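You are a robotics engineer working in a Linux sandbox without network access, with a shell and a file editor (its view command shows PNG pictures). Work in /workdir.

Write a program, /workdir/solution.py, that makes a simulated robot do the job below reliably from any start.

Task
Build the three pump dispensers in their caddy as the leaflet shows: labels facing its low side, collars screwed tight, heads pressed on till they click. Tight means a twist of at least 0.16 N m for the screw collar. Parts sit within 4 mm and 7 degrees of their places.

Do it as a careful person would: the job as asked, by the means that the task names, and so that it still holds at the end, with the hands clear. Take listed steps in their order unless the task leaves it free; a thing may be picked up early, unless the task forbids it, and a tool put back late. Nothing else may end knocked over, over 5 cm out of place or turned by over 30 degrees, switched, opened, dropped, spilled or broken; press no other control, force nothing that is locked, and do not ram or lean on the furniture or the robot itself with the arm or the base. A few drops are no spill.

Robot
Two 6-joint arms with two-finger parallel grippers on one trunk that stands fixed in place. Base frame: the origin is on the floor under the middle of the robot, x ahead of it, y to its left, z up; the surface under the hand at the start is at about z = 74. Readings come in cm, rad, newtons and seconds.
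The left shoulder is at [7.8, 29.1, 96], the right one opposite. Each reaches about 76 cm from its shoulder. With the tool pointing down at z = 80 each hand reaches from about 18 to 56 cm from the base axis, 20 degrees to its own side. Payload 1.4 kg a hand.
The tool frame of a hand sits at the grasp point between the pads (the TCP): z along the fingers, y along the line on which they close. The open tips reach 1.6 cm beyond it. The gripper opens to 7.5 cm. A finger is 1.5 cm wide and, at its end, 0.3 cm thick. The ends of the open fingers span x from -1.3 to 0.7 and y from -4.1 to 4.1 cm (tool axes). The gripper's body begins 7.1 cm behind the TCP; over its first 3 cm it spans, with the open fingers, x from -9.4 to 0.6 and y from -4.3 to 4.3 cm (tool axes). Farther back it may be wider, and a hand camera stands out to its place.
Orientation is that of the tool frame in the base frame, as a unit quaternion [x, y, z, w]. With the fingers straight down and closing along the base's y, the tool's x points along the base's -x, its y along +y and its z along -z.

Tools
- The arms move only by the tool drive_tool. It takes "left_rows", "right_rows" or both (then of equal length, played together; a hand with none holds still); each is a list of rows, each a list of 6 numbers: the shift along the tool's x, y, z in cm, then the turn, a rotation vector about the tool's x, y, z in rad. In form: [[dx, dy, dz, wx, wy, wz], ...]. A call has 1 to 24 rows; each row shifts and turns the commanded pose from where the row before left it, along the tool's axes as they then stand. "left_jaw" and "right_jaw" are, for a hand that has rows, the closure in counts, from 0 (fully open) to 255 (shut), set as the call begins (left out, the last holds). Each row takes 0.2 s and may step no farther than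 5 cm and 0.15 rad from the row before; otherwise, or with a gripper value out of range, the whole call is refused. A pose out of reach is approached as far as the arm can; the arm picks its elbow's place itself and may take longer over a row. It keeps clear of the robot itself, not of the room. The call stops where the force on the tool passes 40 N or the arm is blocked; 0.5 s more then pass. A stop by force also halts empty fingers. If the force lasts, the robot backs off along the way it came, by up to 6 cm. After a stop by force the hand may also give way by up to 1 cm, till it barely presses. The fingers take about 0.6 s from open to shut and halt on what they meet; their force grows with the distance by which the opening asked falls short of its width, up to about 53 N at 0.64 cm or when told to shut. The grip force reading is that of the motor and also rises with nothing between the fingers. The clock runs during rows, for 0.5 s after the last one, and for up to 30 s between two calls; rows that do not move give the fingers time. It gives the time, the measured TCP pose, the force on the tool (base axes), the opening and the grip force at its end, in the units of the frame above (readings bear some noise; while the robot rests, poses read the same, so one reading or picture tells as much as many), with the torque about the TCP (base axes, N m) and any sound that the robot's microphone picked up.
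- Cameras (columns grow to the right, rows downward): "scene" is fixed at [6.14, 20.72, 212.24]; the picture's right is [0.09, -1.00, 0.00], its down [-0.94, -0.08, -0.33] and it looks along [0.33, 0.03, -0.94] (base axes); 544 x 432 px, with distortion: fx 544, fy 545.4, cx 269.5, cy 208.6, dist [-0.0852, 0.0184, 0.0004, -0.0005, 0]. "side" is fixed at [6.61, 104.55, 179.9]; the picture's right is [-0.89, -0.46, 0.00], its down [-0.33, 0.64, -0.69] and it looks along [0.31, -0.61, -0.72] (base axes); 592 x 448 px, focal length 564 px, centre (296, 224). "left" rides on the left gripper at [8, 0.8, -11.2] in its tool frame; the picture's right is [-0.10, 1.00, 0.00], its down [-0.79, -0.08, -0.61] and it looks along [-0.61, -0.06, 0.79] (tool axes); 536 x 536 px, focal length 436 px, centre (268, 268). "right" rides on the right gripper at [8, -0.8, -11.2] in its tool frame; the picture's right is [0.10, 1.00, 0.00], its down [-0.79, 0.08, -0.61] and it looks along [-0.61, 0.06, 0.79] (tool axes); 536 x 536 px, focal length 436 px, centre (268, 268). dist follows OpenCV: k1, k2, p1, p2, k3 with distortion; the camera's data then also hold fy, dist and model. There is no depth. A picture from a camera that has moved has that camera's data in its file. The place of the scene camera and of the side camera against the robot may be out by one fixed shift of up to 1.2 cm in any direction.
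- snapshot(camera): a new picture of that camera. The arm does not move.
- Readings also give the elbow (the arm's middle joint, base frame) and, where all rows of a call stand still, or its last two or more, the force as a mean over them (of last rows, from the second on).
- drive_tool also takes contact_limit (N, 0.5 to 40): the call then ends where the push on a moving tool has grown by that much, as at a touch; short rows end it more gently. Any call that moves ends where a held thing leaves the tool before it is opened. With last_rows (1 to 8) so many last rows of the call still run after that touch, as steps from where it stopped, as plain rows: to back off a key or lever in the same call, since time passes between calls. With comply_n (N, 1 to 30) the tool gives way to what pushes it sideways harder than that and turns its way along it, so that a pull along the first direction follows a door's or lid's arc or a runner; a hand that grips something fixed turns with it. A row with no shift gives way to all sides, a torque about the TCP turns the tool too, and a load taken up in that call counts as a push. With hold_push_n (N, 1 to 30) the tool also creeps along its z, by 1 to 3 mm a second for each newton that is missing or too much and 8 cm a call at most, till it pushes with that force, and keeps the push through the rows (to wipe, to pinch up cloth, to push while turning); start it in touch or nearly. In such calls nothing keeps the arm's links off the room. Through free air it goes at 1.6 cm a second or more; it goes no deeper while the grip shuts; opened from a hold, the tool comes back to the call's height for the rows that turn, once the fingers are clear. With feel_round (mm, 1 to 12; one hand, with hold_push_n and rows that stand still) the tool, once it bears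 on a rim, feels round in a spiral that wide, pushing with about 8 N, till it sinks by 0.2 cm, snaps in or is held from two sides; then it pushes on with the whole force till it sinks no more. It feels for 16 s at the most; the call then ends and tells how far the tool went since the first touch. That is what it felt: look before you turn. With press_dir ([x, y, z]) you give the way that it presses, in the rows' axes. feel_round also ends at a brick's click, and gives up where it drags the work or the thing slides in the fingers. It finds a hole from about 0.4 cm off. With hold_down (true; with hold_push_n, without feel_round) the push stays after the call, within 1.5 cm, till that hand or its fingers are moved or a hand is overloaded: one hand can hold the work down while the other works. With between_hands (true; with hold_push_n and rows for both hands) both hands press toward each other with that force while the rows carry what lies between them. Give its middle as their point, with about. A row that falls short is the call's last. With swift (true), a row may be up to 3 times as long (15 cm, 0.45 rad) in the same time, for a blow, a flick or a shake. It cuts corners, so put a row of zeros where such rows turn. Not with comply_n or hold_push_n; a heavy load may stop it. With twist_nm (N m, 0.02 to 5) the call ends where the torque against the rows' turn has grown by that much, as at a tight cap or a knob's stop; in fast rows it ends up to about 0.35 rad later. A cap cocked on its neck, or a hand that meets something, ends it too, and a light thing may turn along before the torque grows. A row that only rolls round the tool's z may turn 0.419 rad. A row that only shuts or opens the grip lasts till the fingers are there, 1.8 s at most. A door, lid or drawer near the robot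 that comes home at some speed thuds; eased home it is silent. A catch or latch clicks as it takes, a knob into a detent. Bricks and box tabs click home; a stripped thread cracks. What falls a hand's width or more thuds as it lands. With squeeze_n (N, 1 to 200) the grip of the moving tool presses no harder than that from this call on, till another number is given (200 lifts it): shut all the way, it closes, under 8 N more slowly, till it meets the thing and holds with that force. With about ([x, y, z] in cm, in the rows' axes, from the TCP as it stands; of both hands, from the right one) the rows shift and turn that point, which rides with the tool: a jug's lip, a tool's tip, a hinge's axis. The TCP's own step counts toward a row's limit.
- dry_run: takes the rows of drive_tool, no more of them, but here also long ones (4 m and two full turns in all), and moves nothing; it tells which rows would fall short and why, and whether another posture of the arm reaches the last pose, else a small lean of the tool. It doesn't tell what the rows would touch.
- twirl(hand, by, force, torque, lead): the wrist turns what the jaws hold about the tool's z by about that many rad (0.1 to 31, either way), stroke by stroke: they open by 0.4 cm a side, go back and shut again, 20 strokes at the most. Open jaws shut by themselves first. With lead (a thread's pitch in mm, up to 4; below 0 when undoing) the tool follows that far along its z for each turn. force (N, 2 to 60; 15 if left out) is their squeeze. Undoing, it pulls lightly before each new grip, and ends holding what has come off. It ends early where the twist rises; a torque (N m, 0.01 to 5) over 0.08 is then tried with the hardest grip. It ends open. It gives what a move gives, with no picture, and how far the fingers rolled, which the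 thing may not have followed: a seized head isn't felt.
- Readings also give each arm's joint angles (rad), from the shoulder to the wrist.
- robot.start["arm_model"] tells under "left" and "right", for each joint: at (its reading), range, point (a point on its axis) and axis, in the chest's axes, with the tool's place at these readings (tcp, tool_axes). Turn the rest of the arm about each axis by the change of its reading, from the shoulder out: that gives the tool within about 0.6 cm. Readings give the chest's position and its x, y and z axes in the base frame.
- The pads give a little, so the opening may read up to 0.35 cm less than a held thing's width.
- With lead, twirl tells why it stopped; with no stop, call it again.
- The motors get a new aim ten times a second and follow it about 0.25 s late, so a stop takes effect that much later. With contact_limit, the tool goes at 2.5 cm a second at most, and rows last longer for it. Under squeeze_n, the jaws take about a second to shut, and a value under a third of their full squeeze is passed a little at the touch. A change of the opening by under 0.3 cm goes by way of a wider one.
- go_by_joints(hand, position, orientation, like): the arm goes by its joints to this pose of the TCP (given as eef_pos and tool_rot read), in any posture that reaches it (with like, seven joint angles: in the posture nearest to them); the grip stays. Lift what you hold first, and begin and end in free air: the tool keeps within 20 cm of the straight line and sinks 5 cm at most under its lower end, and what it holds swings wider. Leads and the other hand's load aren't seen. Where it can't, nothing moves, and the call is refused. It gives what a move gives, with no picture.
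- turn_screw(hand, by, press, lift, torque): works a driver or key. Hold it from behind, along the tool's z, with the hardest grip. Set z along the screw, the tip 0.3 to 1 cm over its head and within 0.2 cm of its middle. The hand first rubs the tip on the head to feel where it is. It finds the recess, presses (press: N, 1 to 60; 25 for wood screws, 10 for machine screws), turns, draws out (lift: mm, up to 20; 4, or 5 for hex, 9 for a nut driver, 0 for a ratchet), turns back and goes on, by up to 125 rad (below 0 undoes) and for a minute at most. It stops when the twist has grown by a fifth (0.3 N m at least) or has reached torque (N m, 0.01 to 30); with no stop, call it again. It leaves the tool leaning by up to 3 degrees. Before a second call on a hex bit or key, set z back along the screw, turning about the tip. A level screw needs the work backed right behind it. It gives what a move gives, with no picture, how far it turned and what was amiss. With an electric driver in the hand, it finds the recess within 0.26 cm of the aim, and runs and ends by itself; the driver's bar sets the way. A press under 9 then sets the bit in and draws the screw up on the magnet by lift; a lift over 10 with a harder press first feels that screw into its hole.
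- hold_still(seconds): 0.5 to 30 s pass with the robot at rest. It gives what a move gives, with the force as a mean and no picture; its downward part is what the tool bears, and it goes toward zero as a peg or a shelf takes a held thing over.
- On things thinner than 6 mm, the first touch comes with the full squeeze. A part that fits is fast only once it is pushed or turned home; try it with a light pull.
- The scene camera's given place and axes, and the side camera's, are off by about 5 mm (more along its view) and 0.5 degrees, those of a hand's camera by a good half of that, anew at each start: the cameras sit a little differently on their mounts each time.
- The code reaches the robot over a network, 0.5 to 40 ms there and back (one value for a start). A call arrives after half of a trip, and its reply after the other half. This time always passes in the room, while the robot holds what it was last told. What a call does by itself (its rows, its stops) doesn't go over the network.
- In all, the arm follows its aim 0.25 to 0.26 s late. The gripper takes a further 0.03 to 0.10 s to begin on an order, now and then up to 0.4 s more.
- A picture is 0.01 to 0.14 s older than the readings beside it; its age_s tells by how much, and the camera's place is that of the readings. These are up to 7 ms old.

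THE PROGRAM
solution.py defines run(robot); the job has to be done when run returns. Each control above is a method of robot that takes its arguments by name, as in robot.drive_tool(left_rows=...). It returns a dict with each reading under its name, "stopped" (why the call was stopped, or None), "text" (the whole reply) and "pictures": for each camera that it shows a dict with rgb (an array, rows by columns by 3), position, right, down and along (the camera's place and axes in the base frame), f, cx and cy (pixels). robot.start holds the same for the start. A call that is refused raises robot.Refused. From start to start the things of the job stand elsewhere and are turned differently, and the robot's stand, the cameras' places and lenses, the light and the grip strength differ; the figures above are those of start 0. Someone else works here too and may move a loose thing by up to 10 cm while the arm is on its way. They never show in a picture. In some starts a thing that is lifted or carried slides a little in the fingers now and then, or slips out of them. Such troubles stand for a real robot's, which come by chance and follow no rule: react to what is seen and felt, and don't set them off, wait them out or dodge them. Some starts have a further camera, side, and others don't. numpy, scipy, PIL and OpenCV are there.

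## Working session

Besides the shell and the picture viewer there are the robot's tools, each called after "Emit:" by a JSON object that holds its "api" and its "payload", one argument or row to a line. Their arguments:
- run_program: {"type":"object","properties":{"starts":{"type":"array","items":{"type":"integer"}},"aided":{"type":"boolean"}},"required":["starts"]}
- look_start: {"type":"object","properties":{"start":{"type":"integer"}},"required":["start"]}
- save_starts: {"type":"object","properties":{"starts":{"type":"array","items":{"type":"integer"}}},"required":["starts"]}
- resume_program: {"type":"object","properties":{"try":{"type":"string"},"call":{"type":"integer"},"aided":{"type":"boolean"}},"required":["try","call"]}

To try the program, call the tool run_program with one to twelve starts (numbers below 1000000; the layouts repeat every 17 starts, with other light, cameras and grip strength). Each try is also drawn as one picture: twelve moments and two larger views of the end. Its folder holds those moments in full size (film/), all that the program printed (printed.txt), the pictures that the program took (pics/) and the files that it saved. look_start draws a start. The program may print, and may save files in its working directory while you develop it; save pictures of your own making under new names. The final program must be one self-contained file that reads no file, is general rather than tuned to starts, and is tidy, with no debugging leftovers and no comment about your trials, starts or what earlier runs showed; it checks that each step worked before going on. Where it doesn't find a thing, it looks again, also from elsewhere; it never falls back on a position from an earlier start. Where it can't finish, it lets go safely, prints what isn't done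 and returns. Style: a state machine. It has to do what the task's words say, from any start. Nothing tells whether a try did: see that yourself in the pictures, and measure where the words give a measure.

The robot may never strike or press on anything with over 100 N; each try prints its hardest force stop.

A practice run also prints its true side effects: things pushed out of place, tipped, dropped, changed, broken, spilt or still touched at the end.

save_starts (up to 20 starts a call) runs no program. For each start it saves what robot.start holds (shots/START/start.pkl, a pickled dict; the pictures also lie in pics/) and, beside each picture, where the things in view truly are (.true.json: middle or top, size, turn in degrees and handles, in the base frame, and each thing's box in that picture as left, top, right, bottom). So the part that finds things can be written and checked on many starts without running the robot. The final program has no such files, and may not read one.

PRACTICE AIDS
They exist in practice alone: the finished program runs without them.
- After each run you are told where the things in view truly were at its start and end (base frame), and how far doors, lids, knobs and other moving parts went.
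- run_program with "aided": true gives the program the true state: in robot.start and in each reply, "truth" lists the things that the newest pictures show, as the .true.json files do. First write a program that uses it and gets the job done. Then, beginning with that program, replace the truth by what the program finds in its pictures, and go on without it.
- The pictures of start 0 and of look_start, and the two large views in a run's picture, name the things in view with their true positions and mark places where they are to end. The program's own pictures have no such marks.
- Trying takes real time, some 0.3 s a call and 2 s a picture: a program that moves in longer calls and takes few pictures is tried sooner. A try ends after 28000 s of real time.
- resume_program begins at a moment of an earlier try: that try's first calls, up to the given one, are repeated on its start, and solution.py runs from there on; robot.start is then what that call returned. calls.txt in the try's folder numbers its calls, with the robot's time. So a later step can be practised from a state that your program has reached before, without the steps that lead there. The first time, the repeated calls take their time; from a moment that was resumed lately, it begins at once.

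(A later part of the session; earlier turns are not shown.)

```bash
cd /workdir && cat src/p8*.py
```

```text
# -------------------------------------------------------------------------------------- task

LET_GO, SEATED = spread(.15, .15, .02, .04), spread(.05, .03, .004, .02)
PITCH, THREAD, FREE_RUN = .3, .6, 11.7
SNUG, TIGHT = .09, .27
PATIENCE = 16


class Job:
    """One part of the leaflet's list and the pocket that it belongs to."""

    def __init__(self, kind, pocket):
        self.kind, self.pocket, self.spec = kind, pocket, PARTS[kind]
        self.part, self.done, self.attempts, self.misfits = None, False, 0, 0
        self.puzzling, self.turned, self.idle_twists, self.snug_at = False, 0., [], None

    def __str__(self):
        bottle = COLOURS[self.pocket] + ' bottle'
        return bottle if self.kind in COLOURS else '%s of the %s' % (self.kind, bottle)


class Builder:
    """The state machine. Each state is a method that gives the next one."""

    def __init__(self, robot):
        self.world = world = World(robot)
        self.arms = [Arm(world, side) for side in SIDES]
        for arm, other in zip(self.arms, self.arms[::-1]):
            arm.other = other
            arm.read(robot.start)
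        self.caddy = world.one('caddy')
        self.jobs = [Job(kind or colour, pocket) for kind in (None, 'seal', 'pump', 'collar', 'head')
                     for pocket, colour in enumerate(COLOURS)]
        self.job = self.plan = self.strokes = self.heading = self.way_out = self.unsearched = None
        self.state, self.setbacks = self.begin, 0

    def step(self):
        try:
            self.state = self.state()
        except (Setback, self.world.robot.Refused, ValueError, ArithmeticError) as setback:
            print('%s: %s' % (self.job or 'start', setback))
            self.setbacks += 1
            if self.setbacks == 4 * PATIENCE:
                for job in self.jobs:
                    job.attempts = 2 * PATIENCE
            self.state = self.slipped if isinstance(setback, Slip) else self.recover
            if self.setbacks >= 5 * PATIENCE:
                self.state = None

    # ---- looking

    def rest(self, arm):
        if norm(arm.tool.q - REST) > .2:
            arm.travel(REST)

    def overview(self):
        """Looks through the fixed cameras."""
        for name in self.world.cameras:
            if name not in SIDES:
                self.world.look(name, seek=not all(thing.located for thing in self.world.things))

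    def view(self, points, distance, thing=None):
        """Looks at some points with the hand that sees them best. Gives the study, if any."""
        (_, q), arm = min(((best_view(arm, points, distance, thing), arm) for arm in self.arms),
                          key=lambda offer: offer[0][0])
        if q is None:
            return None
        if thing:
            thing.viewpoints.append(arm.view_from(q).p)
        if Room(arm).clearance(q[None], arm.balls())[0] < FAR - .1:
            self.rest(arm.other)
        try:
            arm.travel(q)
        except Setback:
            self.rest(arm.other)
            arm.travel(q)
        return self.world.look(arm.side, seek=not all(t.located for t in self.world.things))

    def examine(self, thing):
        """Looks at a thing from new sides until it is clear how it stands, or that it's gone."""
        misses = 0
        for _ in range(5):
            points = apply(thing.T, thing.shape.points[::1 + len(thing.shape.points) // 40])
            study = self.view(points, 24 + thing.shape.radius, thing)
            if study and thing in study.clear and not thing.ambiguous:
                return
            misses += bool(study and thing in study.missing)
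            if misses == 2:
                self.world.lose(thing)
            if not thing.located:
                break
        raise Setback('got no clear view of the %s' % thing.kind)

    def has_moved(self, arm, thing):
        """Looks with a hand's camera. Tells if a thing isn't where it was."""
        before = thing.T
        study = self.world.look(arm.side)
        distance, angle = gap(before, thing.T)
        return thing in study.missing or not thing.located or distance > 2 or angle > .4

    def loose_parts(self):
        return [t for t in self.world.all(self.job.kind) if t.located and not t.fitted]

    def begin(self):
        pictures = self.world.robot.start['pictures']
        for name in sorted(pictures):
            self.world.look(name, pictures[name], seek=name not in SIDES)
        return self.survey

    def survey(self):
        for arm in self.arms:
            self.rest(arm)
        self.overview()
        for thing in (self.caddy, self.world.one('rack'), *map(self.world.one, COLOURS)):
            if thing.located and (thing.ambiguous or thing.kind == 'rack'):
                self.examine(thing)
        return self.choose

    def search(self):
        """Goes over the table with the hands' cameras, from where the thing was last known."""
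        world = self.world
        if self.caddy.located and self.loose_parts():
            self.unsearched = None
            return self.choose
        if self.unsearched is None:
            lost = [t for t in world.all(self.job.kind) if not t.located and t.p.any()]
            hint = lost[0].p if lost else (40, 10, TABLE)
            spots = table_spots(world, 5., 16)
            self.unsearched = spots[np.argsort(norm((spots - hint)[:, :2], axis=1))]
            world.tumbled.update([self.job.kind] * bool(self.job.attempts > 1))
        spots = self.unsearched
        if not len(spots):
            self.unsearched, self.job.attempts = None, self.job.attempts + PATIENCE // 3
            raise Setback('found nothing to go on with')
        self.unsearched = spots[1:]
        study = self.view(spots[norm(spots - spots[0], axis=1) < 9] + UP, 30)
        if study:
            seen = ~study.scenery(study.bodies).hides(spots + UP, None)
            seen &= study.view.inside(study.view.project(spots), 30) & (study.view.depth(spots) < 60)
            self.unsearched = spots[~seen & (norm(spots - spots[0], axis=1) > 6)]
        return self.search

    # ---- planning

    def pending(self):
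        """The first job that is still to do, unless an earlier one of its bottle has failed."""
        failed = {job.pocket for job in self.jobs if not job.done and job.attempts >= PATIENCE}
        return next((job for job in self.jobs if not job.done and job.pocket not in failed), None)

    def goal(self, kind):
        """Where a part of this kind belongs in the pocket of the job."""
        pocket, spec = self.job.pocket, PARTS[kind]
        if kind in COLOURS:
            return Place(self.caddy, shift((POCKETS[pocket], 0, CADDY_FLOOR)), spec.entry)
        bottle = self.world.one(COLOURS[pocket])
        yaw = yaw_of(self.caddy.T) - yaw_of(bottle.T)
        return Place(bottle, standing(spec.seat * UP, yaw), spec.entry)

    def misplacement(self, part):
        """A part's pose in the frame of its place, in the nearest turn that looks alike."""
        error = inverse(self.goal(part.kind).T) @ part.T
        period = {'head': 2 * math.pi}.get(part.kind, math.pi if part.kind in COLOURS else 1e-6)
        return error @ standing((0, 0, 0), wrap(yaw_of(error), period) - yaw_of(error))

    def sits(self, part):
        error = self.misplacement(part)
        return (not part.doubted and not isinstance(part.parent, Tool) and norm(error[:2, 3]) < .33
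                and abs(error[2, 3]) < .35 and lean_of(error) < .1 and abs(yaw_of(error)) < .085)

    def choose(self):
        held = next((arm.load for arm in self.arms if arm.load), None)
        if held and held.fitted and self.job.attempts < PATIENCE + 3:
            self.job.attempts += 1
            return self.align
        self.job = job = self.pending()
        if held and not (job and job.kind == held.kind):
            return self.put_aside
        if not job:
            return self.finish
        job.attempts += 1
        if job.part:
            return self.take_collar
        if not held:
            self.overview()
        parts = [held] if held else self.loose_parts()
        if not self.caddy.located or not parts:
            return self.search
        unclear = [t for t in (self.caddy, *parts) if t is not held and (t.ambiguous or t.doubted)]
        if unclear:
            self.examine(unclear[0])
            return self.choose
        for part in parts:
            if job.kind != 'head' and self.sits(part):
                return self.accept(part)
        self.plan = self.best_plan(parts)
        if not self.plan.arm:
            raise Setback('no hand can take it')
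        return self.align if held else self.approach

    def best_plan(self, parts):
        """Fits a part directly if that is easy enough, else by way of the table, else drags it.

        Before a bottle goes in, it sees to the parts that it would shut in.
        """
        arms, job, goal = self.arms, self.job, self.goal(self.job.kind)
        if job.kind in COLOURS and job.attempts < PATIENCE // 2 and not parts[0].parent:
            plan = cheapest(plan_rescue(arms, t) for t in self.world.things
                            if t.located and t.kind in ('seal', 'collar', 'head'))
            if plan.arm:
                return plan
        places = {arm: place_costs(arm, parts[0], goal) for arm in arms}
        picks = {part: {arm: pick_costs(arm, part) for arm in arms} for part in parts}
        plan = cheapest(best_carry(arm, part, picks[part][arm], goal, places[arm])
                        for arm in arms for part in parts)
        if isinstance(parts[0].parent, Tool) and job.misfits % 6 == 5:
            plan = plan._replace(cost=plan.cost + 30)
        if plan.cost > 7:
            plan = cheapest([plan, *(plan_relay(arms, part, picks[part], goal, places) for part in parts)])
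        if not plan.arm:
            plan = cheapest(plan_drag(arms, part) for part in parts if not part.parent)
        return plan

    def put_aside(self):
        part = next(arm.load for arm in self.arms if arm.load)
        self.plan = plan_aside(self.arms, part)
        if not self.plan.arm:
            raise Setback('found no place to put the %s down' % part.kind)
        return self.align

    # ---- fetching

    def reach(self, arm, part, hover, opening):
        """Brings a hand to a pose near a part. Tells if the part is still there."""
        self.rest(arm.other)
        arm.jaws(opening)
        arm.travel(arm.postures(hover))
        part.loosen(spread(.05, 0, 0, .01))
        return not self.has_moved(arm, part)

    def close_in(self, arm, part, grip):
        """Lines the open hand up with a grip by sight, and moves onto it."""
        near = grip @ shift((0, 0, -1.5))
        self.way_out = arm, withdrawn(part.T @ grip)
        arm.glide(part.T @ near)
        arm.settle(part.T @ near, PAD, spread(.3, .5, .03, .05), 2)
        if self.has_moved(arm, part):
            raise Setback('the %s is no longer where it was' % part.kind)
        arm.glide(part.T @ grip, .7)
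        arm.settle(part.T @ grip, PAD, spread(.15, .14, .025, .05), 5)

    def pinch(self, arm, part):
        spec = PARTS[part.kind]
        arm.jaws(0, spec.squeeze)
        if not .6 * spec.width < arm.tool.opening < spec.width + .6:
            part.doubted = True
            raise Setback('the fingers did not close on the %s' % part.kind)

    def approach(self):
        _, arm, part, grip, place = self.plan
        if place.entry == 0:
            return self.drag if self.reach(arm, part, raised(part.T @ grip, 4), 0) else self.choose
        there = self.reach(arm, part, withdrawn(part.T @ grip), PARTS[part.kind].width + WIDE)
        return self.grasp if there else self.choose

    def grasp(self):
        _, arm, part, grip, _ = self.plan
        tool, lift = arm.tool, lift_of(part)
        if part.kind == 'seal' and part.parent:
            grip = raised(grip, .3)
        part.failures += 1
        self.close_in(arm, part, grip)
        self.pinch(arm, part)
        self.world.take(part, tool, grip)
        part.failures -= 1
        self.leave(arm, raised(tool.T, lift))
        self.world.look(arm.side)
        return self.align

    def drag(self):
        _, arm, part, grip, place = self.plan
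        tool, before, move = arm.tool, part.p, place.T[:3, 3] - part.p
        self.way_out = arm, raised(part.T @ grip, 4)
        part.failures += 1
        for height, slack in ((2, .4), (1, .2)):
            arm.glide(raised(part.T @ grip, height))
            arm.settle(raised(part.T @ grip, height), PAD, spread(slack, .4, .06, .1), 3)
            if self.has_moved(arm, part):
                raise Setback('the %s is no longer where it was' % part.kind)
        start = part.T @ grip
        pull = arm.postures(shift(np.linspace(0, 1, 18)[:, None] * move) @ start)
        arm.work([*arm.line(start, .4), *(pull + arm.strain(apply(start, PAD), 2))])
        part.put(None, shift((apply(tool.T, PAD) - apply(start, PAD)) * (1, 1, 0)) @ part.T, ON_TABLE)
        self.world.tumbled.add(part.kind)
        self.leave(arm, raised(tool.T, 4))
        self.world.look(arm.side)
        part.failures -= int(norm(part.p - before) > 2.5)
        return self.choose

    def leave(self, arm, way_out):
        self.way_out = arm, way_out
        arm.glide(way_out, 1.2)
        self.way_out = None

    # ---- fitting

    @property
    def spec(self):
        return PARTS[self.plan.part.kind]

    @property
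    def foot(self):
        """The lowest point of the part's axis, in the frame of the hand that holds it."""
        return apply(self.plan.part.local(), self.plan.part.shape.bottom * UP)

    def carried_to(self, height):
        """The tool's pose that puts the part in the hand at a height over its place."""
        return raised(self.plan.place.T, height) @ inverse(self.plan.part.local())

    def offset(self):
        """How far the foot of the part is beside its place, and how far above it."""
        part, place = self.plan.part, self.plan.place
        error = apply(part.T, part.shape.bottom * UP) - apply(place.T, part.shape.bottom * UP)
        return norm(error[:2]), error[2]

    def guess(self, play):
        """A shift to another side after each misfit, in case the sight is out by about the play."""
        angle = 2.4 * self.job.misfits
        return shift(play * (self.job.misfits > 1) * np.array([math.cos(angle), math.sin(angle), 0]))

    def line_up(self, goal, leeway, tries):
        """Brings the foot of the part to a goal, and the part upright."""
        slack = spread(.08, .15, .02, .025 if self.plan.part.shape.period else .3)
        self.plan.arm.settle(goal, self.foot, leeway * slack, tries)

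    def lower(self, height, push=0., sweep=0.):
        """Lowers the part to a height over its place, and pushes if it is held up.

        Then it turns the part by sweep, as far as there is room, and back again.
        """
        _, arm, part, _, place = self.plan
        goal, strain, axis = self.carried_to(height), arm.strain(part.p, push), place.T[:3, 3]
        path = list(arm.line(goal, .4))
        path += [path[-1] + share * strain for share in (.3, .6, 1) if push]
        if sweep:
            poses = standing(axis, sweep * np.array([1, 2, 3, 2, 1]) / 3) @ shift(-axis) @ goal
            free = np.isfinite(awkwardness(Room(arm, [part], False), [poses], arm.tool.opening))
            path += [*(arm.tool.joints_for(poses[free]) + strain), path[-1]]
        arm.work(path)

    def misfit(self, reason):
        self.job.misfits += 1
        self.job.puzzling = True
        return Setback(reason)

    def place_has_moved(self):
        _, arm, _, _, place = self.plan
        self.caddy.loosen(spread(.08, 0, 0, .004))
        if place.anchor is not self.caddy:
            place.anchor.loosen(spread(.05, 0, 0, .02))
        self.caddy.doubted = self.has_moved(arm, place.anchor)
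        return self.caddy.doubted

    def align(self):
        """Carries the part over its place. It looks at that first if it can't from above it."""
        _, arm, _, _, place = self.plan
        self.rest(arm.other)
        hover = arm.postures(self.carried_to(place.entry + HOVER))
        if not place.anchor:
            arm.travel(hover)
            self.world.look(arm.side, seek=True)
            return self.set_down
        if place.anchor is not self.caddy:
            shoulder = apply(place.anchor.T, ring(9.5, 2.5)[::5])
            view = arm.view_from(hover)
            if not view.inside(view.project(shoulder)).all():
                _, posture = best_view(arm, shoulder, 18, near=hover)
                arm.travel(hover if posture is None else posture)
                if self.place_has_moved():
                    return self.choose
        arm.travel(arm.postures(self.carried_to(place.entry + HOVER)))
        if self.place_has_moved():
            return self.choose
        self.way_out = arm, self.carried_to(place.entry + HOVER)
        arm.glide(self.carried_to(place.entry + .8), .8)
        self.world.look(arm.side)
        return self.inspect if self.job.puzzling else self.thread

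    def inspect(self):
        """After a misfit, the free hand's camera shows the part and its place from another side."""
        _, arm, part, _, _ = self.plan
        self.job.puzzling = False
        part.viewpoints = [self.world.cameras[arm.side].p]
        _, posture = best_view(arm.other, apply(part.T, ring(part.shape.bottom, 1.2)[::5]), 22, part)
        if posture is not None:
            arm.other.travel(posture)
            part.unsettle(1, 1)
            self.world.look(arm.other.side)
            self.rest(arm.other)
        return self.thread

    def thread(self):
        """Leads the part down the stretch where it has play."""
        arm, (*_, entry, snug) = self.plan.arm, self.spec
        if entry > snug:
            self.line_up(self.guess(.3) @ self.carried_to(entry + .5), 1.5, 4)
            for height in sorted({max(entry - 3, snug + .8), snug + .8}, reverse=True):
                self.lower(height)
                self.world.look(arm.side)
                beside, above = self.offset()
                if beside > .9 or above > min(height + 2, entry - .7):
                    raise self.misfit('it missed its way in')
        return self.centre

    def centre(self):
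        """Lines the part up closely, just over where its play ends."""
        snug = self.spec.snug
        self.line_up(self.guess(.1) @ self.carried_to(snug + .3), 1.5, 3)
        self.world.look(self.plan.arm.side)
        self.line_up(self.guess(.1) @ self.carried_to(snug), 1, 3 if snug else 5)
        return self.work_in if snug else self.release

    def work_in(self):
        """Sinks the part into its place. Turning it to and fro eases it past a rim."""
        head = self.plan.part.kind == 'head'
        self.plan.arm.sounds = ''
        for push, sweep in ((0, 0), (1, .3), (1.5, -.3), (3, .3), (4, -.3)):
            self.lower(0, push, sweep)
            if self.offset()[1] < (.95 if head else .38):
                return self.press if head else self.release
        raise self.misfit('it caught on the rim')

    def press(self):
        """Pushes a head onto its stem, harder and harder, until it clicks."""
        arm = self.plan.arm
        for push in range(8, 33, 4):
            self.lower(np.clip(self.offset()[1], 0, .8), push)
            if 'snap' in arm.sounds or 'click' in arm.sounds:
                return self.release
        raise self.misfit('it did not click')

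    def set_down(self):
        self.way_out = self.plan.arm, self.plan.arm.tool.T
        self.lower(0, 2)
        if self.offset()[1] < -.7:
            raise Setback('the table is not where it should be')
        return self.release

    def release(self):
        _, arm, part, _, place = self.plan
        arm.relax()
        if place.anchor:
            part.attach(place.anchor, LET_GO)
            part.anchor[2, 3] = place.local[2, 3]
            self.world.let_go = part
        else:
            part.put(None, shift((part.p - place.T[:3, 3]) * (1, 1, 0)) @ place.T,
                     ON_TABLE * .3 if place.T[2, 2] > .99 else FALLEN)
            self.world.tumbled.update([part.kind] * bool(place.T[2, 2] < .99))
        part.doubted, part.viewpoints = True, []
        self.way_out = arm, withdrawn(arm.tool.T)
        arm.jaws(arm.tool.opening + NARROW)
        self.leave(arm, withdrawn(arm.tool.T))
        self.world.look(arm.side)
        return self.verify if place.anchor else self.choose

    def verify(self):
        """Checks by sight that the part sits in its place. A head that has clicked stays on."""
        part = self.plan.part
        if part.doubted:
            self.examine(part)
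        if not self.sits(part) and part.kind != 'head':
            raise self.misfit('the %s does not sit in its place' % part.kind)
        return self.accept(part)

    def accept(self, part):
        job, place = self.job, self.goal(part.kind)
        beside = self.misplacement(part)[:3, 3] * (1, 1, 0) * (part.kind in COLOURS)
        yaw = yaw_of(inverse(place.T) @ part.T)
        part.put(place.anchor, place.local @ standing(beside, yaw), SEATED)
        part.fitted, job.part, job.done = True, job.part or part, part.kind != 'collar'
        self.world.let_go, job.misfits = None, 0
        return self.choose

    # ---- screwing

    def round_collar(self, heading):
        return standing(self.job.part.p) @ grips('collar', heading, self.strokes.tilt + 0 * heading)

    def hand_heading(self):
        T = self.strokes.arm.tool.T
        return self.heading + wrap(math.atan2(-T[0, 1], T[1, 1]) - self.heading)

    def take_collar(self):
        collar = self.job.part
        self.strokes = strokes = min((plan_strokes(arm, collar) for arm in self.arms),
                                     key=lambda plan: plan.cost)
        if math.isinf(strokes.cost):
            raise Setback('no hand can turn it')
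        grip = inverse(collar.T) @ self.round_collar(strokes.first)
        if not self.reach(strokes.arm, collar, withdrawn(collar.T @ grip), self.job.spec.width + NARROW):
            self.examine(collar)
            return self.choose
        self.close_in(strokes.arm, collar, grip)
        self.pinch(strokes.arm, collar)
        self.heading = strokes.first
        return self.screw

    def swing_back(self):
        """Lets go of the collar and takes it again at the start of the stroke."""
        collar, (_, arm, _, first, _) = self.job.part, self.strokes
        arm.relax()
        arm.jaws(self.job.spec.width + NARROW)
        headings = np.linspace(self.heading, first, 2 + int((first - self.heading) / .13))
        arm.follow(arm.postures(self.round_collar(headings[1:])))
        collar.parent.loosen(spread(.05, 0, 0, .06))
        self.caddy.loosen(spread(.1, 0, 0, .01))
        self.world.look(arm.side)
        arm.settle(self.round_collar(first), PAD, spread(.17, .17, .035, .2), 4)
        self.pinch(arm, collar)
        self.heading = first
        return self.screw

    def screw(self):
        """Turns the collar briskly while it runs free, and then by small steps until it's tight.

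        Toward the end the hand presses down, so that the caddy doesn't turn along.
        """
        job, (_, arm, _, first, last) = self.job, self.strokes
        collar, room = job.part, self.heading - last
        brisk = job.turned < FREE_RUN - .15 and job.snug_at is None
        if room < .03 or not brisk and job.turned < FREE_RUN + .1 and room < min(1.4, first - last - .3):
            return self.swing_back
        step = min(room, FREE_RUN - job.turned if brisk else .14 if job.snug_at is None else .05)
        headings = np.linspace(self.heading, self.heading - step, 2 + int(step / .14))[1:]
        path = arm.postures(self.round_collar(headings)) + arm.strain(collar.p, 3 if brisk else 13)
        before = self.hand_heading()
        stopped = arm.work(path, **({'twist_nm': .25} if brisk else {}))
        self.heading -= step
        job.turned += before - self.hand_heading()
        if stopped:
            self.heading = self.hand_heading()
        collar.anchor[2, 3] = job.spec.seat - min(PITCH * job.turned / (2 * math.pi), THREAD)
        self.way_out = arm, withdrawn(arm.tool.T)
        twist = arm.reply[arm.side + '_moment'][2]
        rise = twist - np.median(job.idle_twists[-3:] or [.05])
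        if rise < SNUG or brisk and not stopped:
            job.idle_twists += [twist] * (job.snug_at is None)
        elif job.snug_at is None:
            job.snug_at = job.turned
        if rise > TIGHT and not brisk:
            return self.square
        if job.turned > (2 * FREE_RUN if job.snug_at is None else job.snug_at + 1):
            job.snug_at, job.turned = None, FREE_RUN
            raise Setback('it turns without getting tight')
        return self.screw

    def square(self):
        """The bottle went along as far as its pocket lets it: it is put back by its collar."""
        arm, bottle = self.strokes.arm, self.job.part.parent
        arm.relax()
        self.caddy.loosen(spread(.3, 0, 0, .03))
        bottle.loosen(spread(.15, 0, .01, .1))
        self.world.look(arm.side)
        place = self.goal(bottle.kind)
        turned = yaw_of(inverse(place.T) @ bottle.T) - yaw_of(self.misplacement(bottle))
        self.plan = Plan(0, arm, bottle, None, place._replace(local=place.local @ standing((0, 0, 0), turned)))
        bottle.attach(arm.tool, IN_HAND)
        self.way_out = arm, self.carried_to(place.entry + HOVER)
        return self.centre

    # ---- setbacks and the end

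    def slipped(self):
        """A part that slips out right over its place has most likely dropped into it."""
        _, _, part, _, place = self.plan
        if place and place.anchor and self.offset()[0] < 1:
            part.put(place.anchor, place.local, LET_GO)
            part.doubted, self.world.let_go = True, part
        return self.recover

    def recover(self):
        """Takes a hand out of a tight spot. It lets go of anything that it isn't carrying."""
        if self.way_out:
            (arm, way_out), self.way_out = self.way_out, None
            arm.relax()
            if not arm.load:
                arm.jaws(max(arm.tool.opening, self.job.spec.width + NARROW))
            arm.glide(way_out, 1.)
        return self.choose

    def finish(self):
        for arm in self.arms:
            self.rest(arm)
        return None

    def report(self):
        undone = [str(job) for job in self.jobs if not job.done]
        print('Not done: %s.' % ', '.join(undone) if undone else 'All three dispensers are built.')


def run(robot):
    builder = Builder(robot)
    while builder.state:
        builder.step()
    builder.report()
```

```bash
cd /workdir && cat src/p7*.py
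```

```text
# ------------------------------------------------------------------------------------- plans

class Part(NamedTuple):
    """How a kind of part is held and fitted. Heights are along its own axis."""
    floor: float    # the fingertips stay above this height
    width: float    # width between the fingers
    squeeze: float
    seat: float     # height of its place above the bottom of the bottle
    entry: float    # height above its place at which it may first touch
    snug: float     # height above its place from which it has hardly any play


PARTS = {
    **{colour: Part(10.55, 2.42, 45, 0., 3.2, 0.) for colour in COLOURS},
    'seal': Part(.68, 2.42, 40, 11.4, .85, .85),
    'pump': Part(.45, 1.49, 45, 12.65, 11.2, 3.2),
    'collar': Part(.5, 3.18, 35, 11.6, 5.05, 1.45),
    'head': Part(.45, 2.4, 45, 15.4, 1.3, 1.3),
}
HEADINGS, TILTS = np.meshgrid(np.radians(np.arange(0, 360, 10)), np.radians(np.arange(-180, 180, 5)),
                              indexing='ij')
WIDE, NARROW, HOVER = 2.4, 1.6, 2.5
REST = np.array([-2.1, -.05, 1.4, 1.3, 1.57, 0])


class Place(NamedTuple):
    """Where a part is to be put: a pose on the caddy or a bottle, or on the table (no anchor)."""
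    anchor: Thing
    local: np.ndarray
    entry: float

    @property
    def T(self):
        return self.anchor.T @ self.local if self.anchor else self.local


class Plan(NamedTuple):
    """One carry or drag of a part. grip is the pose of the tool in the frame of the part."""
    cost: float
    arm: Arm = None
    part: Thing = None
    grip: np.ndarray = None
    place: Place = None


def cheapest(plans):
    return min([Plan(math.inf), *plans], key=lambda plan: plan.cost)


def grips(kind, headings, tilts):
    """Poses of the tool in the frame of a part."""
    R = tool_axes(headings, tilts)
    tip = .55 * abs(np.cos(tilts)) + .56 * abs(np.sin(tilts))
    height = np.where(abs(tilts) < 2.2, PARTS[kind].floor + tip, SHAPES[kind].height - .45 - tip)
    return pose(R, np.multiply.outer(height, UP) - R @ PAD)


def raised(T, height):
    return shift(height * UP) @ T


def withdrawn(T):
    """The pose from which the hand comes to a grip, and to which it leaves."""
    return raised(T, 1.5) @ shift((0, 0, -4))


def lift_of(part):
    """The rise that frees a part from where it rests."""
    return PARTS[part.kind].entry + 1.3 if isinstance(part.parent, Thing) else HOVER


def awkwardness(room, poses, opening, allowed=True, margin=.8):
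    """Cost of each column of tool poses: infinite if one of them is out of reach or not free."""
    hand = hand_balls(opening)
    hand[:, 3] -= ramp(hand[:, 2], -4, -1)
    cost = np.where(allowed & (poses[0][..., 2, 2] < .2), 0., np.inf)
    for T in poses:
        rows = np.isfinite(cost)
        q = room.tool.joints_for(T[rows])
        gaps = room.clearance(q, hand)
        cramped = ramp(np.minimum(q - LOWEST, HIGHEST - q), .35, 0)
        here = (cramped ** 2).sum(1) + 3 * ramp(q[:, 2], .9, .3) ** 2 + 2 * ramp(gaps, 2.5, .1) ** 2
        free = (gaps > margin) & within_limits(q, .06)
        cost[rows] = np.where(free, np.maximum(cost[rows], here), np.inf)
    return cost


def grip_costs(arm, part, T, lift, spare, ignore, allowed=True):
    """Cost of each heading and tilt for a part at T, with room to come, go and lift it."""
    T = T @ grips(part.kind, HEADINGS, TILTS)
    slant, beside = abs(T[..., 2, 1]), abs(np.sin(HEADINGS)) if part.kind == 'head' else 1.
    cost = awkwardness(Room(arm, ignore, False), [T, withdrawn(T), raised(T, lift)],
                       PARTS[part.kind].width + spare, allowed & (slant < .5) & (beside > .6))
    return cost + 3 * slant + 2.5 * ramp(beside, .95, .6) ** 2


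def pick_costs(arm, part):
    """Cost of each grip on a part where it is. One that is in a hand keeps the grip it has."""
    if not isinstance(part.parent, Tool):
        misgiving = part.failures * arm.random.uniform(1, 3, HEADINGS.shape)
        return grip_costs(arm, part, part.T, lift_of(part), WIDE, []) + misgiving
    likeness = np.einsum('htij,ji->ht', tool_axes(HEADINGS, TILTS), part.local()[:3, :3])
    return np.where((likeness == likeness.max()) & (part.parent is arm.tool), 0., np.inf)


def place_costs(arm, part, place, allowed=True):
    """Cost of each grip for putting a part in a place."""
    cost = grip_costs(arm, part, place.T, place.entry + HOVER, NARROW, [part], allowed)
    return cost + 3 * (TILTS - .1) ** 2 if place.anchor else cost


def best_carry(arm, part, picks, place, places):
    """The cheapest grip that serves at the start and at the place, in any turn that looks alike."""
    count = len(HEADINGS)
    turns = [0] if part.kind == 'head' else [0, count // 2] if part.kind in COLOURS else range(count)
    costs = np.array([picks + np.roll(places, -k, 0) for k in turns])
    k, *grip = np.unravel_index(costs.argmin(), costs.shape)
    return Plan(costs.min(), arm, part, grips(part.kind, HEADINGS[tuple(grip)], TILTS[tuple(grip)]),
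                place._replace(local=place.local @ standing((0, 0, 0), HEADINGS[turns[k], 0])))


def on_table(world, points, border):
    """Which points lie within a border round all places where something has stood."""
    known = np.array(world.footprints + [(35, -10), (35, 40), (45, 10)] * (border > 2))
    planes = ConvexHull(known).equations
    return (points[:, :2] @ planes[:, :2].T + planes[:, 2]).max(1) < border


def table_spots(world, step, border):
    x, y = grid(np.arange(-20, 90, step), np.arange(-100, 110, step))
    spots = np.c_[x, y, 0 * x + TABLE]
    reach = np.min([norm(spots - base_of(sign), axis=1) for sign in SIDES.values()], 0)
    return spots[on_table(world, spots, border) & (reach < 88)]


def room_round(world, points, ignore):
    """Distance from points to the nearest thing."""
    return np.min([piece.distance(apply(inverse(thing.T), points))
                   for thing in [*world.things, world.trunk] if thing.located and thing is not ignore
                   for piece in thing.shape.blocks], 0)


def relay_places(world, part, goal):
    """Poses on free spots of the table where a part can wait for a better grip."""
    spots, shape = table_spots(world, 2., 0), part.shape
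    free = room_round(world, spots + 1.5 * UP, part) - shape.radius
    reach = np.array([norm((spots - base_of(sign))[:, :2], axis=1) for sign in SIDES.values()])
    detour = norm(spots - part.p, axis=1) + norm(spots - goal.T[:3, 3], axis=1)
    merit = np.minimum(free, 9) - abs(reach - 38).min(0) / 4 - detour / 25 - 1e3 * (free < 2.5)
    chosen = []
    for shared in (0, 1) * 3:
        k = (merit - shared * reach.max(0) / 2).argmax()
        chosen += [spots[k]] * bool(merit[k] > -500)
        merit = merit - 1e3 * (norm(spots - spots[k], axis=1) < 9)
    lying = part.kind == 'pump' or part.T[2, 2] < -.5
    falls = [fall for fall in shape.falls if fall[2, 2] > -.5] if lying else [EYE]
    yaws = np.arange(0, 2 * math.pi if lying or shape.period else .1, math.pi / 6)
    return [Place(None, shape.resting(spot, yaw, fall), .5)
            for spot in chosen for fall in falls for yaw in yaws]


def plan_relay(arms, part, picks, goal, places):
    """Puts a part down so that it can be fitted from there, or else so that it leans less."""
    plans = []
    for place in relay_places(arms[0].world, part, goal):
        carry = cheapest(best_carry(arm, part, picks[arm], place,
                                    place_costs(arm, part, place, np.isfinite(picks[arm]).any(0)))
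                         for arm in arms if np.isfinite(picks[arm]).any())
        if carry.arm:
            onward = cheapest(
                best_carry(arm, part, grip_costs(arm, part, place.T, HOVER, WIDE, [part],
                                                 np.isfinite(places[arm]).any(0)), goal, places[arm])
                for arm in arms if np.isfinite(places[arm]).any()).cost
            if place.T[2, 2] > part.T[2, 2] + .3 or isinstance(part.parent, Tool):
                onward = min(onward, 20)
            plans.append(carry._replace(cost=carry.cost + onward + 3))
    return cheapest(plans)


@contextlib.contextmanager
def filled(caddy):
    """Lets the caddy take up the room that it will need when the dispensers are built."""
    empty, caddy.shape = caddy.shape, FULL_CADDY
    try:
        yield
    finally:
        caddy.shape = empty


def plan_aside(arms, part):
    """Takes a part to a spot where it's easy to get at, even when the caddy is full."""
    world, picks = arms[0].world, {arm: pick_costs(arm, part) for arm in arms}
    with filled(world.one('caddy')):
        return cheapest(best_carry(arm, part, picks[arm], place,
                                   place_costs(arm, part, place, np.isfinite(picks[arm]).any(0)))
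                        for place in relay_places(world, part, world.one('caddy'))
                        for arm in arms if np.isfinite(picks[arm]).any())


def plan_rescue(arms, part):
    """Brings a part forward that would be hard to get at behind the full caddy."""
    now = min(pick_costs(arm, part).min() for arm in arms)
    with filled(arms[0].world.one('caddy')):
        later = min(pick_costs(arm, part).min() for arm in arms)
    return plan_aside(arms, part) if later > max(now + 1, 3) else Plan(math.inf)


def drag_poses(part):
    """Poses in which the flank of the shut fingers lies on a part's top edge, and its normals.

    The fingers reach over the part and bear on its far edge, so that it can't tip.
    """
    top = apply(part.T, part.shape.middle * (1, 0, 1))
    top[2] = apply(part.T, part.shape.points)[:, 2].max()
    R = tool_axes(*grid(np.arange(0, 6.28, .09), np.arange(.14, 1.3, .05), np.arange(-2.2, 2.3, .1)))
    lower = np.c_[np.ones(len(R)), -np.sign(R[:, 2, 1]), np.ones(len(R))]
    normals = (R @ (lower * (0, .985, .17))[..., None])[..., 0]
    edge = top - normals * (1, 1, 0) / norm(normals[:, :2], axis=1)[:, None] * PARTS[part.kind].width / 2
    usable = (normals[:, 2] < -.1) & (normals[:, 2] > -.97)
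    return pose(R, edge - (R @ (lower * FLANK)[..., None])[..., 0])[usable], normals[usable]


def drag_moves(arms, part):
    """The free straight ways of a part over the table, and the cost of gripping it at their ends.

    An end counts if it allows a dozen grips. Elsewhere the cost tells how far off such an end is.
    """
    world, ways = arms[0].world, turn(2, np.arange(0, 6.2, .2))[..., 0]
    moves = np.vstack([length * ways for length in (5, 7, 9, 12, 15)])
    shares = np.linspace(.3, 1.1, 8)[:, None]
    moves = np.array([move for move in moves[on_table(world, part.middle + moves, 2)]
                      if room_round(world, part.middle + shares * move, part).min()
                      > part.shape.radius + .5])
    costs = [np.sort([grip_costs(arm, part, shift(move) @ part.T, HOVER, WIDE, [part])
                      for arm in arms], axis=None)[11] for move in moves]
    return [(move, min(30, np.min(costs + 2 * norm(moves - move, axis=1)))) for move in moves]


def plan_drag(arms, part):
    """Draws a part that no hand can grip along the table toward where one can.

    A flank that lies flat has some leeway to pull askew, unless the part tips as easily as a seal.
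    """
    (starts, normals), moves, plans = drag_poses(part), drag_moves(arms, part), []
    ways = normals * (1, 1, 0) / norm(normals[:, :2], axis=1)[:, None]
    leeway = .07 + .25 * ramp(normals[:, 2], -.6, -.85) * (part.kind != 'seal')
    unsure = 2 * (ways * starts[:, :3, 0]).sum(1) ** 2 + 2 * ramp(normals[:, 2], -.5, -.1)
    for arm in arms:
        room = Room(arm, [part], False)
        costs = awkwardness(room, [starts, raised(starts, 2), raised(starts, 4)], 0, margin=.15)
        costs += unsure + part.failures * arm.random.uniform(0, 1, len(costs))
        for move, onward in moves:
            askew = (1 - ways @ move / norm(move)) / leeway
            total = np.where(askew < 1, costs + 2 * askew, np.inf)
            rows = np.argsort(total)[:min(150, np.isfinite(total).sum())]
            if len(rows):
                poses = [shift(share * move) @ starts[rows] for share in (1, .75, .5, .25)]
                total = total[rows] + awkwardness(room, [*poses, raised(poses[0], 4)], 0, margin=.15)
                plans.append(Plan(total.min() + onward + norm(move) / 8, arm, part,
                                  inverse(part.T) @ starts[rows[total.argmin()]],
                                  Place(None, shift(move) @ part.T, 0.)))
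    return cheapest(plans)


class Strokes(NamedTuple):
    """The tilt of the hand that screws a collar, and the headings between which it can turn."""
    cost: float
    arm: Arm
    tilt: float
    first: float
    last: float


def plan_strokes(arm, collar):
    """The longest free sweep of a hand round a collar, clockwise from its first heading."""
    T = standing(collar.p) @ grips('collar', HEADINGS, TILTS)
    costs = awkwardness(Room(arm, [collar], False), [T, raised(T, -.6)], PARTS['collar'].width + NARROW,
                        abs(TILTS) < 1.3)
    leaves = np.isfinite(awkwardness(Room(arm, [collar], False), [withdrawn(T)],
                                     PARTS['collar'].width + NARROW, np.isfinite(costs)))
    best, total, step = Strokes(math.inf, arm, 0., 0., 0.), np.where(leaves, costs, np.inf), HEADINGS[1, 0]
    for count in range(1, 16):
        total = total + np.roll(np.where(leaves, costs, np.inf), count, 0)
        here = total / (count + 1) + 3 * (TILTS - .2) ** 2 + 4 / (count * step)
        k = np.unravel_index(here.argmin(), here.shape)
        if here[k] < best.cost:
            best = Strokes(here[k], arm, TILTS[k], HEADINGS[k], HEADINGS[k] - count * step)
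    return best


def viewpoints(arm, room, target, distance, near):
    """Free postures from which the arm's camera shows a point, with their costs."""
    tool, camera = arm.tool, arm.world.cameras[arm.side].local()
    outward = math.atan2(*(target - base_of(tool.sign))[1::-1])
    turns, tilts, ranges = grid(np.arange(-1.8, 1.9, .3), np.arange(-.7, 1.2, .2),
                                distance * np.array([1, 1.25, 1.6, 2.1]))
    R = tool_axes(outward + turns, tilts)
    rays = R @ camera[:3, :3] @ [0, -.24, .97]
    eyes = target - ranges[:, None] * rays
    q = tool.joints_for(pose(R, eyes - R @ camera[:3, 3]))
    cost = (ranges / distance + 2 * ramp(rays[:, 2], -.75, -.2)
            + norm((q - tool.q if near is None else 4 * (q - near)) * LEVERS, axis=1) / 150)
    free = room.clearance(q, arm.balls()) > min(3 + 2 * tool.doubt(), FAR - .1)
    free &= (rays[:, 2] < -.15) & within_limits(q, .12)
    return q[free], rays[free], cost[free]


def best_view(arm, points, distance, thing=None, near=None):
    """Cost and posture of the arm's best view of some points, unlike earlier views of that thing.

    The other arm is taken to make way, unless it holds the thing.
    """
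    world, best, target = arm.world, (np.inf, None), points.mean(0)
    holder = [arm.other.tool] if thing and thing is arm.other.load else []
    bodies = [body for body in world.bodies(world.cameras[arm.side])
              if body.root() in holder or not isinstance(body.root(), Tool)]
    postures, rays, costs = viewpoints(arm, Room(arm, (), bool(holder)), target, distance, near)
    costs = costs + 2 * bool(arm.load)
    for eye in thing.viewpoints if thing else ():
        costs = costs + 2 * ramp(rays @ (target - eye) / norm(target - eye), .8, 1)
    if thing and thing.ambiguous:
        costs = costs + ramp(rays[:, 2], -.85, -.97)
    for k in np.argsort(costs)[:60]:
        if costs[k] > best[0]:
            break
        view = arm.view_from(postures[k])
        scenery = Scenery(view, bodies, holder, world.belief.x)
        best = min(best, (costs[k] + 5 * scenery.hides(points, None, thing).mean(), postures[k]),
                   key=lambda offer: offer[0])
    return best
```

```bash
cd /workdir && cat src/p6*.py
```

```text
# ------------------------------------------------------------------------------------ motion

# How far each joint may come to rest from its aim, and how they do so together in a straight arm.
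SCATTER = np.array([1.5, 2.5, 5, 4, 1.5, 3]) * 1e-3
STRETCHED = np.array([0, -.02, .04, -.02, 0, 0])
LEVERS = np.array([55., 55, 50, 27, 22, 14])
SUBSETS = np.array(list(itertools.product((0., 1.), repeat=6)))
FAR = 6.
FINGER_BALLS = np.array([
    (.1, .15, 1.2, .35), (0, .3, .3, .5), (-1, .3, .3, .5), (0, .4, -.8, .55), (-1.3, .4, -.8, .6),
    (-2.3, .4, -1.2, .6), (-.2, .7, -2.3, .8), (-1.7, .7, -2.3, .8), (-3.2, .6, -2.6, .8),
    (-.5, 1.1, -4, 1.1), (-2.5, 1.1, -4, 1.1), (-4.6, 1, -4.3, 1.1), (-.8, 1.4, -6, 1.4),
    (-3.2, 1.4, -6, 1.4), (-5.6, 1.4, -6, 1.4), (-8, 1.4, -6.3, 1.4)])
PALM_BALLS = np.array([(x, y, -8.3, 1.9) for x in (-8, -4.4, -.8) for y in (-3, 0, 3)]
                      + [(-4.4, 0, -12, 3.2), (2, 0, -12.3, 1.8), (5.3, 0, -12.3, 1.8),
                         (9, 0, -12, 2.7)])


def shape_balls(shape, T):
    """Rows of centre and radius of balls that roughly fill a shape at T."""
    balls = []
    for piece in shape.pieces:
        long = piece.half.argmax()
        radius = max(.5, 1.15 * np.delete(piece.half, long).max())
        span = max(0., piece.half[long] - .7 * radius)
        for along in np.linspace(-span, span, 1 + min(5, math.ceil(2 * span / radius))):
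            balls.append((*apply(T, piece.middle + along * EYE[long]), radius))
    return np.array(balls)


def hand_balls(opening, loads=()):
    """Balls of the hand and of loads (shape, pose), in the tool's frame."""
    finger = FINGER_BALLS + (0, opening / 2, 0, 0)
    return np.vstack([finger, finger * (1, -1, 1, 1), PALM_BALLS,
                      *(shape_balls(shape, T) for shape, T in loads)])


def carried(T, balls):
    """Centres of a hand's balls at each of its poses."""
    return balls[:, :3] @ np.swapaxes(T[:, :3, :3], 1, 2) + T[:, None, :3, 3]


def within_limits(q, margin=.04):
    return np.all((q > LOWEST + margin) & (q < HIGHEST - margin), -1)


def ball_gaps(centres, radii, others, other_radii):
    """Least gap between two sets of balls, for each posture."""
    squares = ((centres ** 2).sum(-1)[..., :, None] + (others ** 2).sum(-1)[..., None, :]
               - 2 * centres @ np.swapaxes(others, -1, -2))
    return (np.sqrt(abs(squares)) - radii[:, None] - other_radii).min((-1, -2))


class Room:
    """What one arm has to keep clear of."""

    def __init__(self, arm, ignore=(), other_arm=True):
        self.arm, self.tool, world = arm, arm.tool, arm.world
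        self.blocks = [(piece, inverse(T), apply(T, piece.middle), 1.5 * (thing is world.trunk))
                       for thing in [*world.things, world.trunk]
                       if thing.located and thing.root() is not self.tool and thing not in ignore
                       for T in [thing.T] for piece in thing.shape.blocks]
        self.other = None
        if other_arm:
            hand = hand_balls(arm.other.tool.opening)
            centres, radii = arm.other.tool.balls
            self.other = (np.vstack([centres, apply(arm.other.tool.T, hand[:, :3])]),
                          np.r_[radii, hand[:, 3]])

    def clearance(self, q, hand, table=True):
        """Least gap, up to FAR, for postures (n, 6) and the hand's balls. Below 0: they touch."""
        gaps = np.full(len(q), -FAR)
        valid = within_limits(q, -.02)
        if not valid.any():
            return gaps
        T = self.tool.pose_at(q[valid])
        arm, arm_radii = self.tool.arm_balls(q[valid])
        outer = carried(T, hand)
        centres, radii = np.hstack([arm[:, 2:], outer]), np.r_[arm_radii[2:], hand[:, 3]]
        points, sizes = centres.reshape(-1, 3), np.tile(radii, len(T))
        free = np.minimum(points[:, 2] - TABLE - sizes if table else sizes + FAR, FAR)
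        squares = (points ** 2).sum(1)
        for piece, back, middle, bonus in self.blocks:
            near = np.flatnonzero(squares - 2 * points @ middle + middle @ middle
                                  < (piece.radius + FAR + 4) ** 2)
            if len(near):
                free[near] = np.minimum(free[near], piece.distance(apply(back, points[near]))
                                        - sizes[near] + bonus)
        free = np.minimum(free.reshape(len(T), -1).min(1), self.arm.trunk_gaps(q[valid], hand))
        if self.other:
            free = np.minimum(free, ball_gaps(centres, radii, *self.other) - 1)
        own = ball_gaps(outer, hand[:, 3], arm[:, :11], arm_radii[:11])
        gaps[valid] = np.where(own < 0, np.minimum(own, free), free)
        return gaps


class Route:
    """Searches for a way between two postures by straight legs in the joints' space."""

    def __init__(self, arm, goal, margin, steady):
        self.tool, self.random, self.margin, self.steady = arm.tool, arm.random, margin, steady
        self.room, self.hand = Room(arm), arm.balls()
        self.ends = np.array([arm.tool.q, goal])
        self.poses = self.tool.pose_at(self.ends)
        self.gaps = self.room.clearance(self.ends, self.hand)

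    def allows(self, q):
        """The margin holds everywhere but near the two ends, where the gap may only grow."""
        T = self.tool.pose_at(q)
        away = norm(T[:, None, :3, 3] - self.poses[:, :3, 3], axis=2)
        needed = np.minimum((self.gaps - .2 + .2 * away).min(1), self.margin)
        allowed = self.room.clearance(q, self.hand) >= needed
        if self.steady:
            up = self.poses[:, 2, :3]
            allowed &= (T[:, 2, :3] @ up.T).max(1) > min(.95, up[0] @ up[1])
        return allowed

    def joins(self, a, b):
        shares = np.linspace(0, 1, 3 + int(norm((b - a) * LEVERS) / 1.3))[1:-1, None]
        return self.allows(a + shares * (b - a)).all()

    def stops(self, count):
        """Free postures on the way, the shortest detours first."""
        random, (start, goal) = self.random, self.ends
        shares = np.clip(random.uniform(-.3, 1.3, (count, 1)), 0, 1)
        sizes = random.uniform(.1, 1, (count, 1))
        middles = start + shares * (goal - start)
        T = self.tool.pose_at(middles)
        T[::2] = [blend(*self.poses, share) for share in shares[::2, 0]]
        T[:, :3, 3] += sizes * (random.normal(0, 10, (count, 3)) + 18 * UP)
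        q = np.vstack([self.tool.joints_for(T), middles + sizes * random.normal(0, .5, (count, 6))])
        q = q[within_limits(q)]
        q = q[self.allows(q)]
        return q[np.argsort(norm((q[:, None] - self.ends) * LEVERS, axis=2).sum(1))]

    def find(self):
        start, goal = self.ends
        if self.joins(start, goal):
            return [goal]
        outward, inward = [], []
        stops = self.stops(400)
        for q in [*stops[:90:3], *stops[90::8]]:
            first, last = self.joins(start, q), self.joins(q, goal)
            if first and last:
                return [q, goal]
            outward += [q] * bool(first)
            inward += [q] * bool(last)
        pairs = list(itertools.product(outward, inward))
        for k in self.random.permutation(len(pairs))[:120]:
            if self.joins(*pairs[k]):
                return [*pairs[k], goal]
        return None


class Arm:
    """Drives one hand. It keeps the commanded posture and learns how far the joints trail it."""

    def __init__(self, world, side):
        self.world, self.side, self.tool = world, side, world.tools[side]
        self.random = np.random.default_rng(0)
        self.other = self.reply = None
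        self.sounds, self.caution = '', 0.
        self.aim, self.adrift = read_joints(world.robot.start, side), False
        self.trail = np.c_[np.zeros(6), FRICTION]
        self.trail_doubt = np.tile(np.diag([.004, .003]) ** 2, (6, 1, 1))

    @property
    def load(self):
        return next((t for t in self.world.things if t.located and t.parent is self.tool), None)

    @property
    def force(self):
        return np.array(self.reply[self.side + '_force'])

    def balls(self):
        loads = [(self.load.shape, self.load.local())] if self.load else []
        return hand_balls(self.tool.opening, loads)

    def view_from(self, q):
        picture, camera = self.world.robot.start['pictures'][self.side], self.world.cameras[self.side]
        return View(picture, self.tool.pose_at(q) @ camera.local())

    def trunk_gaps(self, q, hand):
        """The robot keeps a hand off its trunk by the commanded pose, not by the true one."""
        T, gaps = forward(self.tool.sign, q + self.trail[:, 0]), np.full(len(q), FAR)
        near = np.flatnonzero(T[:, 0, 3] < 42)
        if len(near):
            points = carried(T[near], hand).reshape(-1, 3)
            away = np.min([piece.distance(points) for piece in TRUNK.pieces], 0)
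            gaps[near] = np.minimum((away.reshape(len(near), -1) - hand[:, 3]).min(1) + .5, FAR)
        return gaps

    def read(self, reply):
        self.reply, q = reply, read_joints(reply, self.side)
        self.tool.update(q, self.aim - q, reply[self.side + '_opening'])

    def command(self, aims, **options):
        """Plays commanded postures, one to a row. Gives the reason if the robot stopped."""
        steps = []
        for aim in aims:
            before = steps[-1] if steps else self.aim
            distance, angle = gap(*forward(self.tool.sign, np.array([before, aim])))
            count = 1 + int(max(distance / 4.5, angle / .135))
            steps += [before + (aim - before) * (k + 1) / count for k in range(count)]
        for first in range(0, len(steps), 24):
            part = np.clip([self.aim, *steps[first:first + 24]], LOWEST + .003, HIGHEST - .003)
            T = forward(self.tool.sign, np.vstack([self.aim, part[1:]]))
            moves = inverse(T[:-1]) @ T[1:]
            rows = np.c_[moves[:, :3, 3], rotvec(moves[:, :3, :3])]
            reply = self.world.robot.drive_tool(**{self.side + '_rows': rows.tolist()}, **options)
            self.aim = read_joints(reply, self.side) if reply['stopped'] else part[-1]
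            self.read(reply)
            self.other.read(reply)
            self.sounds += str(reply.get('heard') or '')
            short = 'out of reach' in reply['text']
            if short and not reply['stopped']:
                self.aim = self.tool.q + self.trail[:, 0]
            self.adrift |= short or bool(reply['stopped'])
            load = self.load
            if load and self.tool.opening < .6:
                self.world.lose(load)
                raise Slip('the %s slipped out of the %s hand' % (load.kind, self.side))
            if short:
                raise Setback('the %s arm fell short of its aim' % self.side)
            if 'leant on' in reply['text']:
                return 'it touched something'
            if reply['stopped']:
                return reply['stopped']
        return None

    def lead(self, path):
        """Commands for a path, each joint ahead by as much as it trails, and the ways they go."""
        last, aims, ways = self.tool.q, [self.aim], np.zeros(6)
        for q in path:
            moving = abs(q - last) > 6e-4
            ways, last = np.where(moving, np.sign(q - last), ways), np.where(moving, q, last)
            aims.append(np.where(moving, q + self.trail[:, 0] + ways * self.trail[:, 1], aims[-1]))
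        return aims[1:] + aims[-1:], ways

    def follow(self, path):
        """Goes along postures through free air."""
        start = self.tool.q
        for _ in range(3):
            aims, ways = self.lead(path)
            stopped = self.command(aims)
            if not stopped:
                return self.learn(ways, norm(self.tool.q - start))
            self.caution = min(self.caution + .3, 1.5)
            if norm(self.force) > 8 or 'blocked;' not in stopped:
                break
            path = path[norm((np.array(path) - self.tool.q) * LEVERS, axis=1).argmin():]
        raise Setback('the %s arm was stopped: %s' % (self.side, stopped))

    def work(self, path, **options):
        """Goes along postures in touch with something."""
        return self.command(self.lead(path)[0], **options)

    def learn(self, ways, travel):
        """Kalman filter for each joint's sag and friction, from how far it trailed in free air."""
        lag = self.aim - self.tool.q
        self.trail_doubt += np.diag([.001 + .003 * min(travel, 1), .0003]) ** 2
        for j in np.flatnonzero(ways):
            row, doubt = np.array([1, ways[j]]), self.trail_doubt[j]
            gain = doubt @ row / (row @ doubt @ row + SCATTER[j] ** 2)
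            self.trail[j] += gain * np.clip(lag[j] - row @ self.trail[j], -.012, .012)
            doubt -= np.outer(gain, row @ doubt)
        if (abs(lag) > 2 * FRICTION + .04).any() and norm(self.force) > 12:
            self.relax()
            raise Setback('the %s arm is held back' % self.side)
        self.adrift |= bool((abs(lag) > 2 * FRICTION + .06).any())

    def relax(self):
        """Takes the load off the joints."""
        self.command([self.tool.q + self.trail[:, 0]])

    def jaws(self, opening, squeeze=200):
        counts = np.interp(opening, (0, .99, 2.19, 4., 5.7, 7.5), (255, 220, 180, 120, 60, 0))
        self.command([self.aim] * 2, **{self.side + '_jaw': int(counts)}, squeeze_n=squeeze)

    def regain(self):
        """After a stop the commanded pose isn't known: this sets it anew. Needs free air."""
        aim = np.clip(self.tool.q + self.trail[:, 0], LOWEST + .01, HIGHEST - .01)
        T = forward(self.tool.sign, aim)
        reply = self.world.robot.go_by_joints(
            hand=self.side, position=T[:3, 3].tolist(),
            orientation=Rotation.from_matrix(T[:3, :3]).as_quat().tolist(),
            like=np.insert(aim, 2, 0).tolist())
        self.aim, self.adrift = aim, False
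        self.read(reply)

    def route(self, goal):
        """Stops on a way to a posture. A load stays upright if it can, and a bottle always."""
        load = self.load
        for margin, steady in ((2., load), (1.6, load), (1.2, load and load.kind in COLOURS)):
            stops = Route(self, goal, margin + self.caution + 2 * self.tool.doubt(), steady).find()
            if stops:
                return stops
        raise Setback('found no free way for the %s arm' % self.side)

    def travel(self, goal):
        """Goes round all obstacles to a posture."""
        if self.adrift:
            self.regain()
        stops = self.route(goal)
        path = []
        for a, b in zip([self.tool.q, *stops], stops):
            count = 1 + int(norm((b - a) * LEVERS) / (3.5 if self.load else 5.))
            shares = np.linspace(0, 1, count + 1)[1:]
            path += [a + share * (b - a) for share in (shares + np.sin(shares * math.pi / 2) ** 2) / 2]
        self.follow(path)

    def postures(self, poses):
        q = self.tool.joints_for(poses, .5)
        gaps = self.trunk_gaps(np.reshape(q, (-1, 6)), hand_balls(self.tool.opening))
        if not within_limits(q, .003).all() or gaps[-1] < .2:
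            raise Setback('a pose is out of reach of the %s arm' % self.side)
        return q

    def line(self, goal, step):
        """Postures along the straight way to a pose."""
        start = self.tool.T
        distance, angle = gap(start, goal)
        shares = np.linspace(0, 1, 2 + int(max(distance, 25 * angle) / step))[1:]
        return self.postures(np.array([blend(start, goal, share) for share in shares]))

    def glide(self, goal, step=1.5):
        self.follow(self.line(goal, step))

    def step_toward(self, goal, point, slack):
        """The move of some joints that should leave the least error, and the error as it is now.

        point is in the tool's frame. slack holds the errors that count as 1: its shifts and turns.
        """
        T = self.tool.T
        error = np.r_[apply(goal, point) - apply(T, point), rotvec(goal[:3, :3] @ T[:3, :3].T)]
        error, J = error / slack, self.tool.twists(apply(T, point)) / slack[:, None]
        A = J * SUBSETS[:, None]
        moves = np.linalg.solve(np.swapaxes(A, 1, 2) @ A + 20 * np.eye(6), (error @ A)[..., None])
        left = ((error - (A @ moves)[..., 0]) ** 2).sum(1) + ((A * SCATTER) ** 2).sum((1, 2))
        left += ((A @ STRETCHED * ramp(self.tool.q[2], 1., .5)) ** 2).sum(1)
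        return moves[1 + left[1:].argmin(), :, 0], norm(error)

    def settle(self, goal, point, slack, tries=7):
        """Creeps up on a pose. Gives the error that is left, as a multiple of the slack."""
        for attempt in range(tries + 1):
            move, error = self.step_toward(goal, point, slack)
            if error < 1 + .08 * attempt or attempt == tries:
                return error
            self.follow([self.tool.q + share * move for share in (.6, 1)])

    def strain(self, point, push):
        """By how much the joints give way when that point pushes down."""
        return -push * self.tool.twists(point)[2] / 100 / STIFFNESS
```

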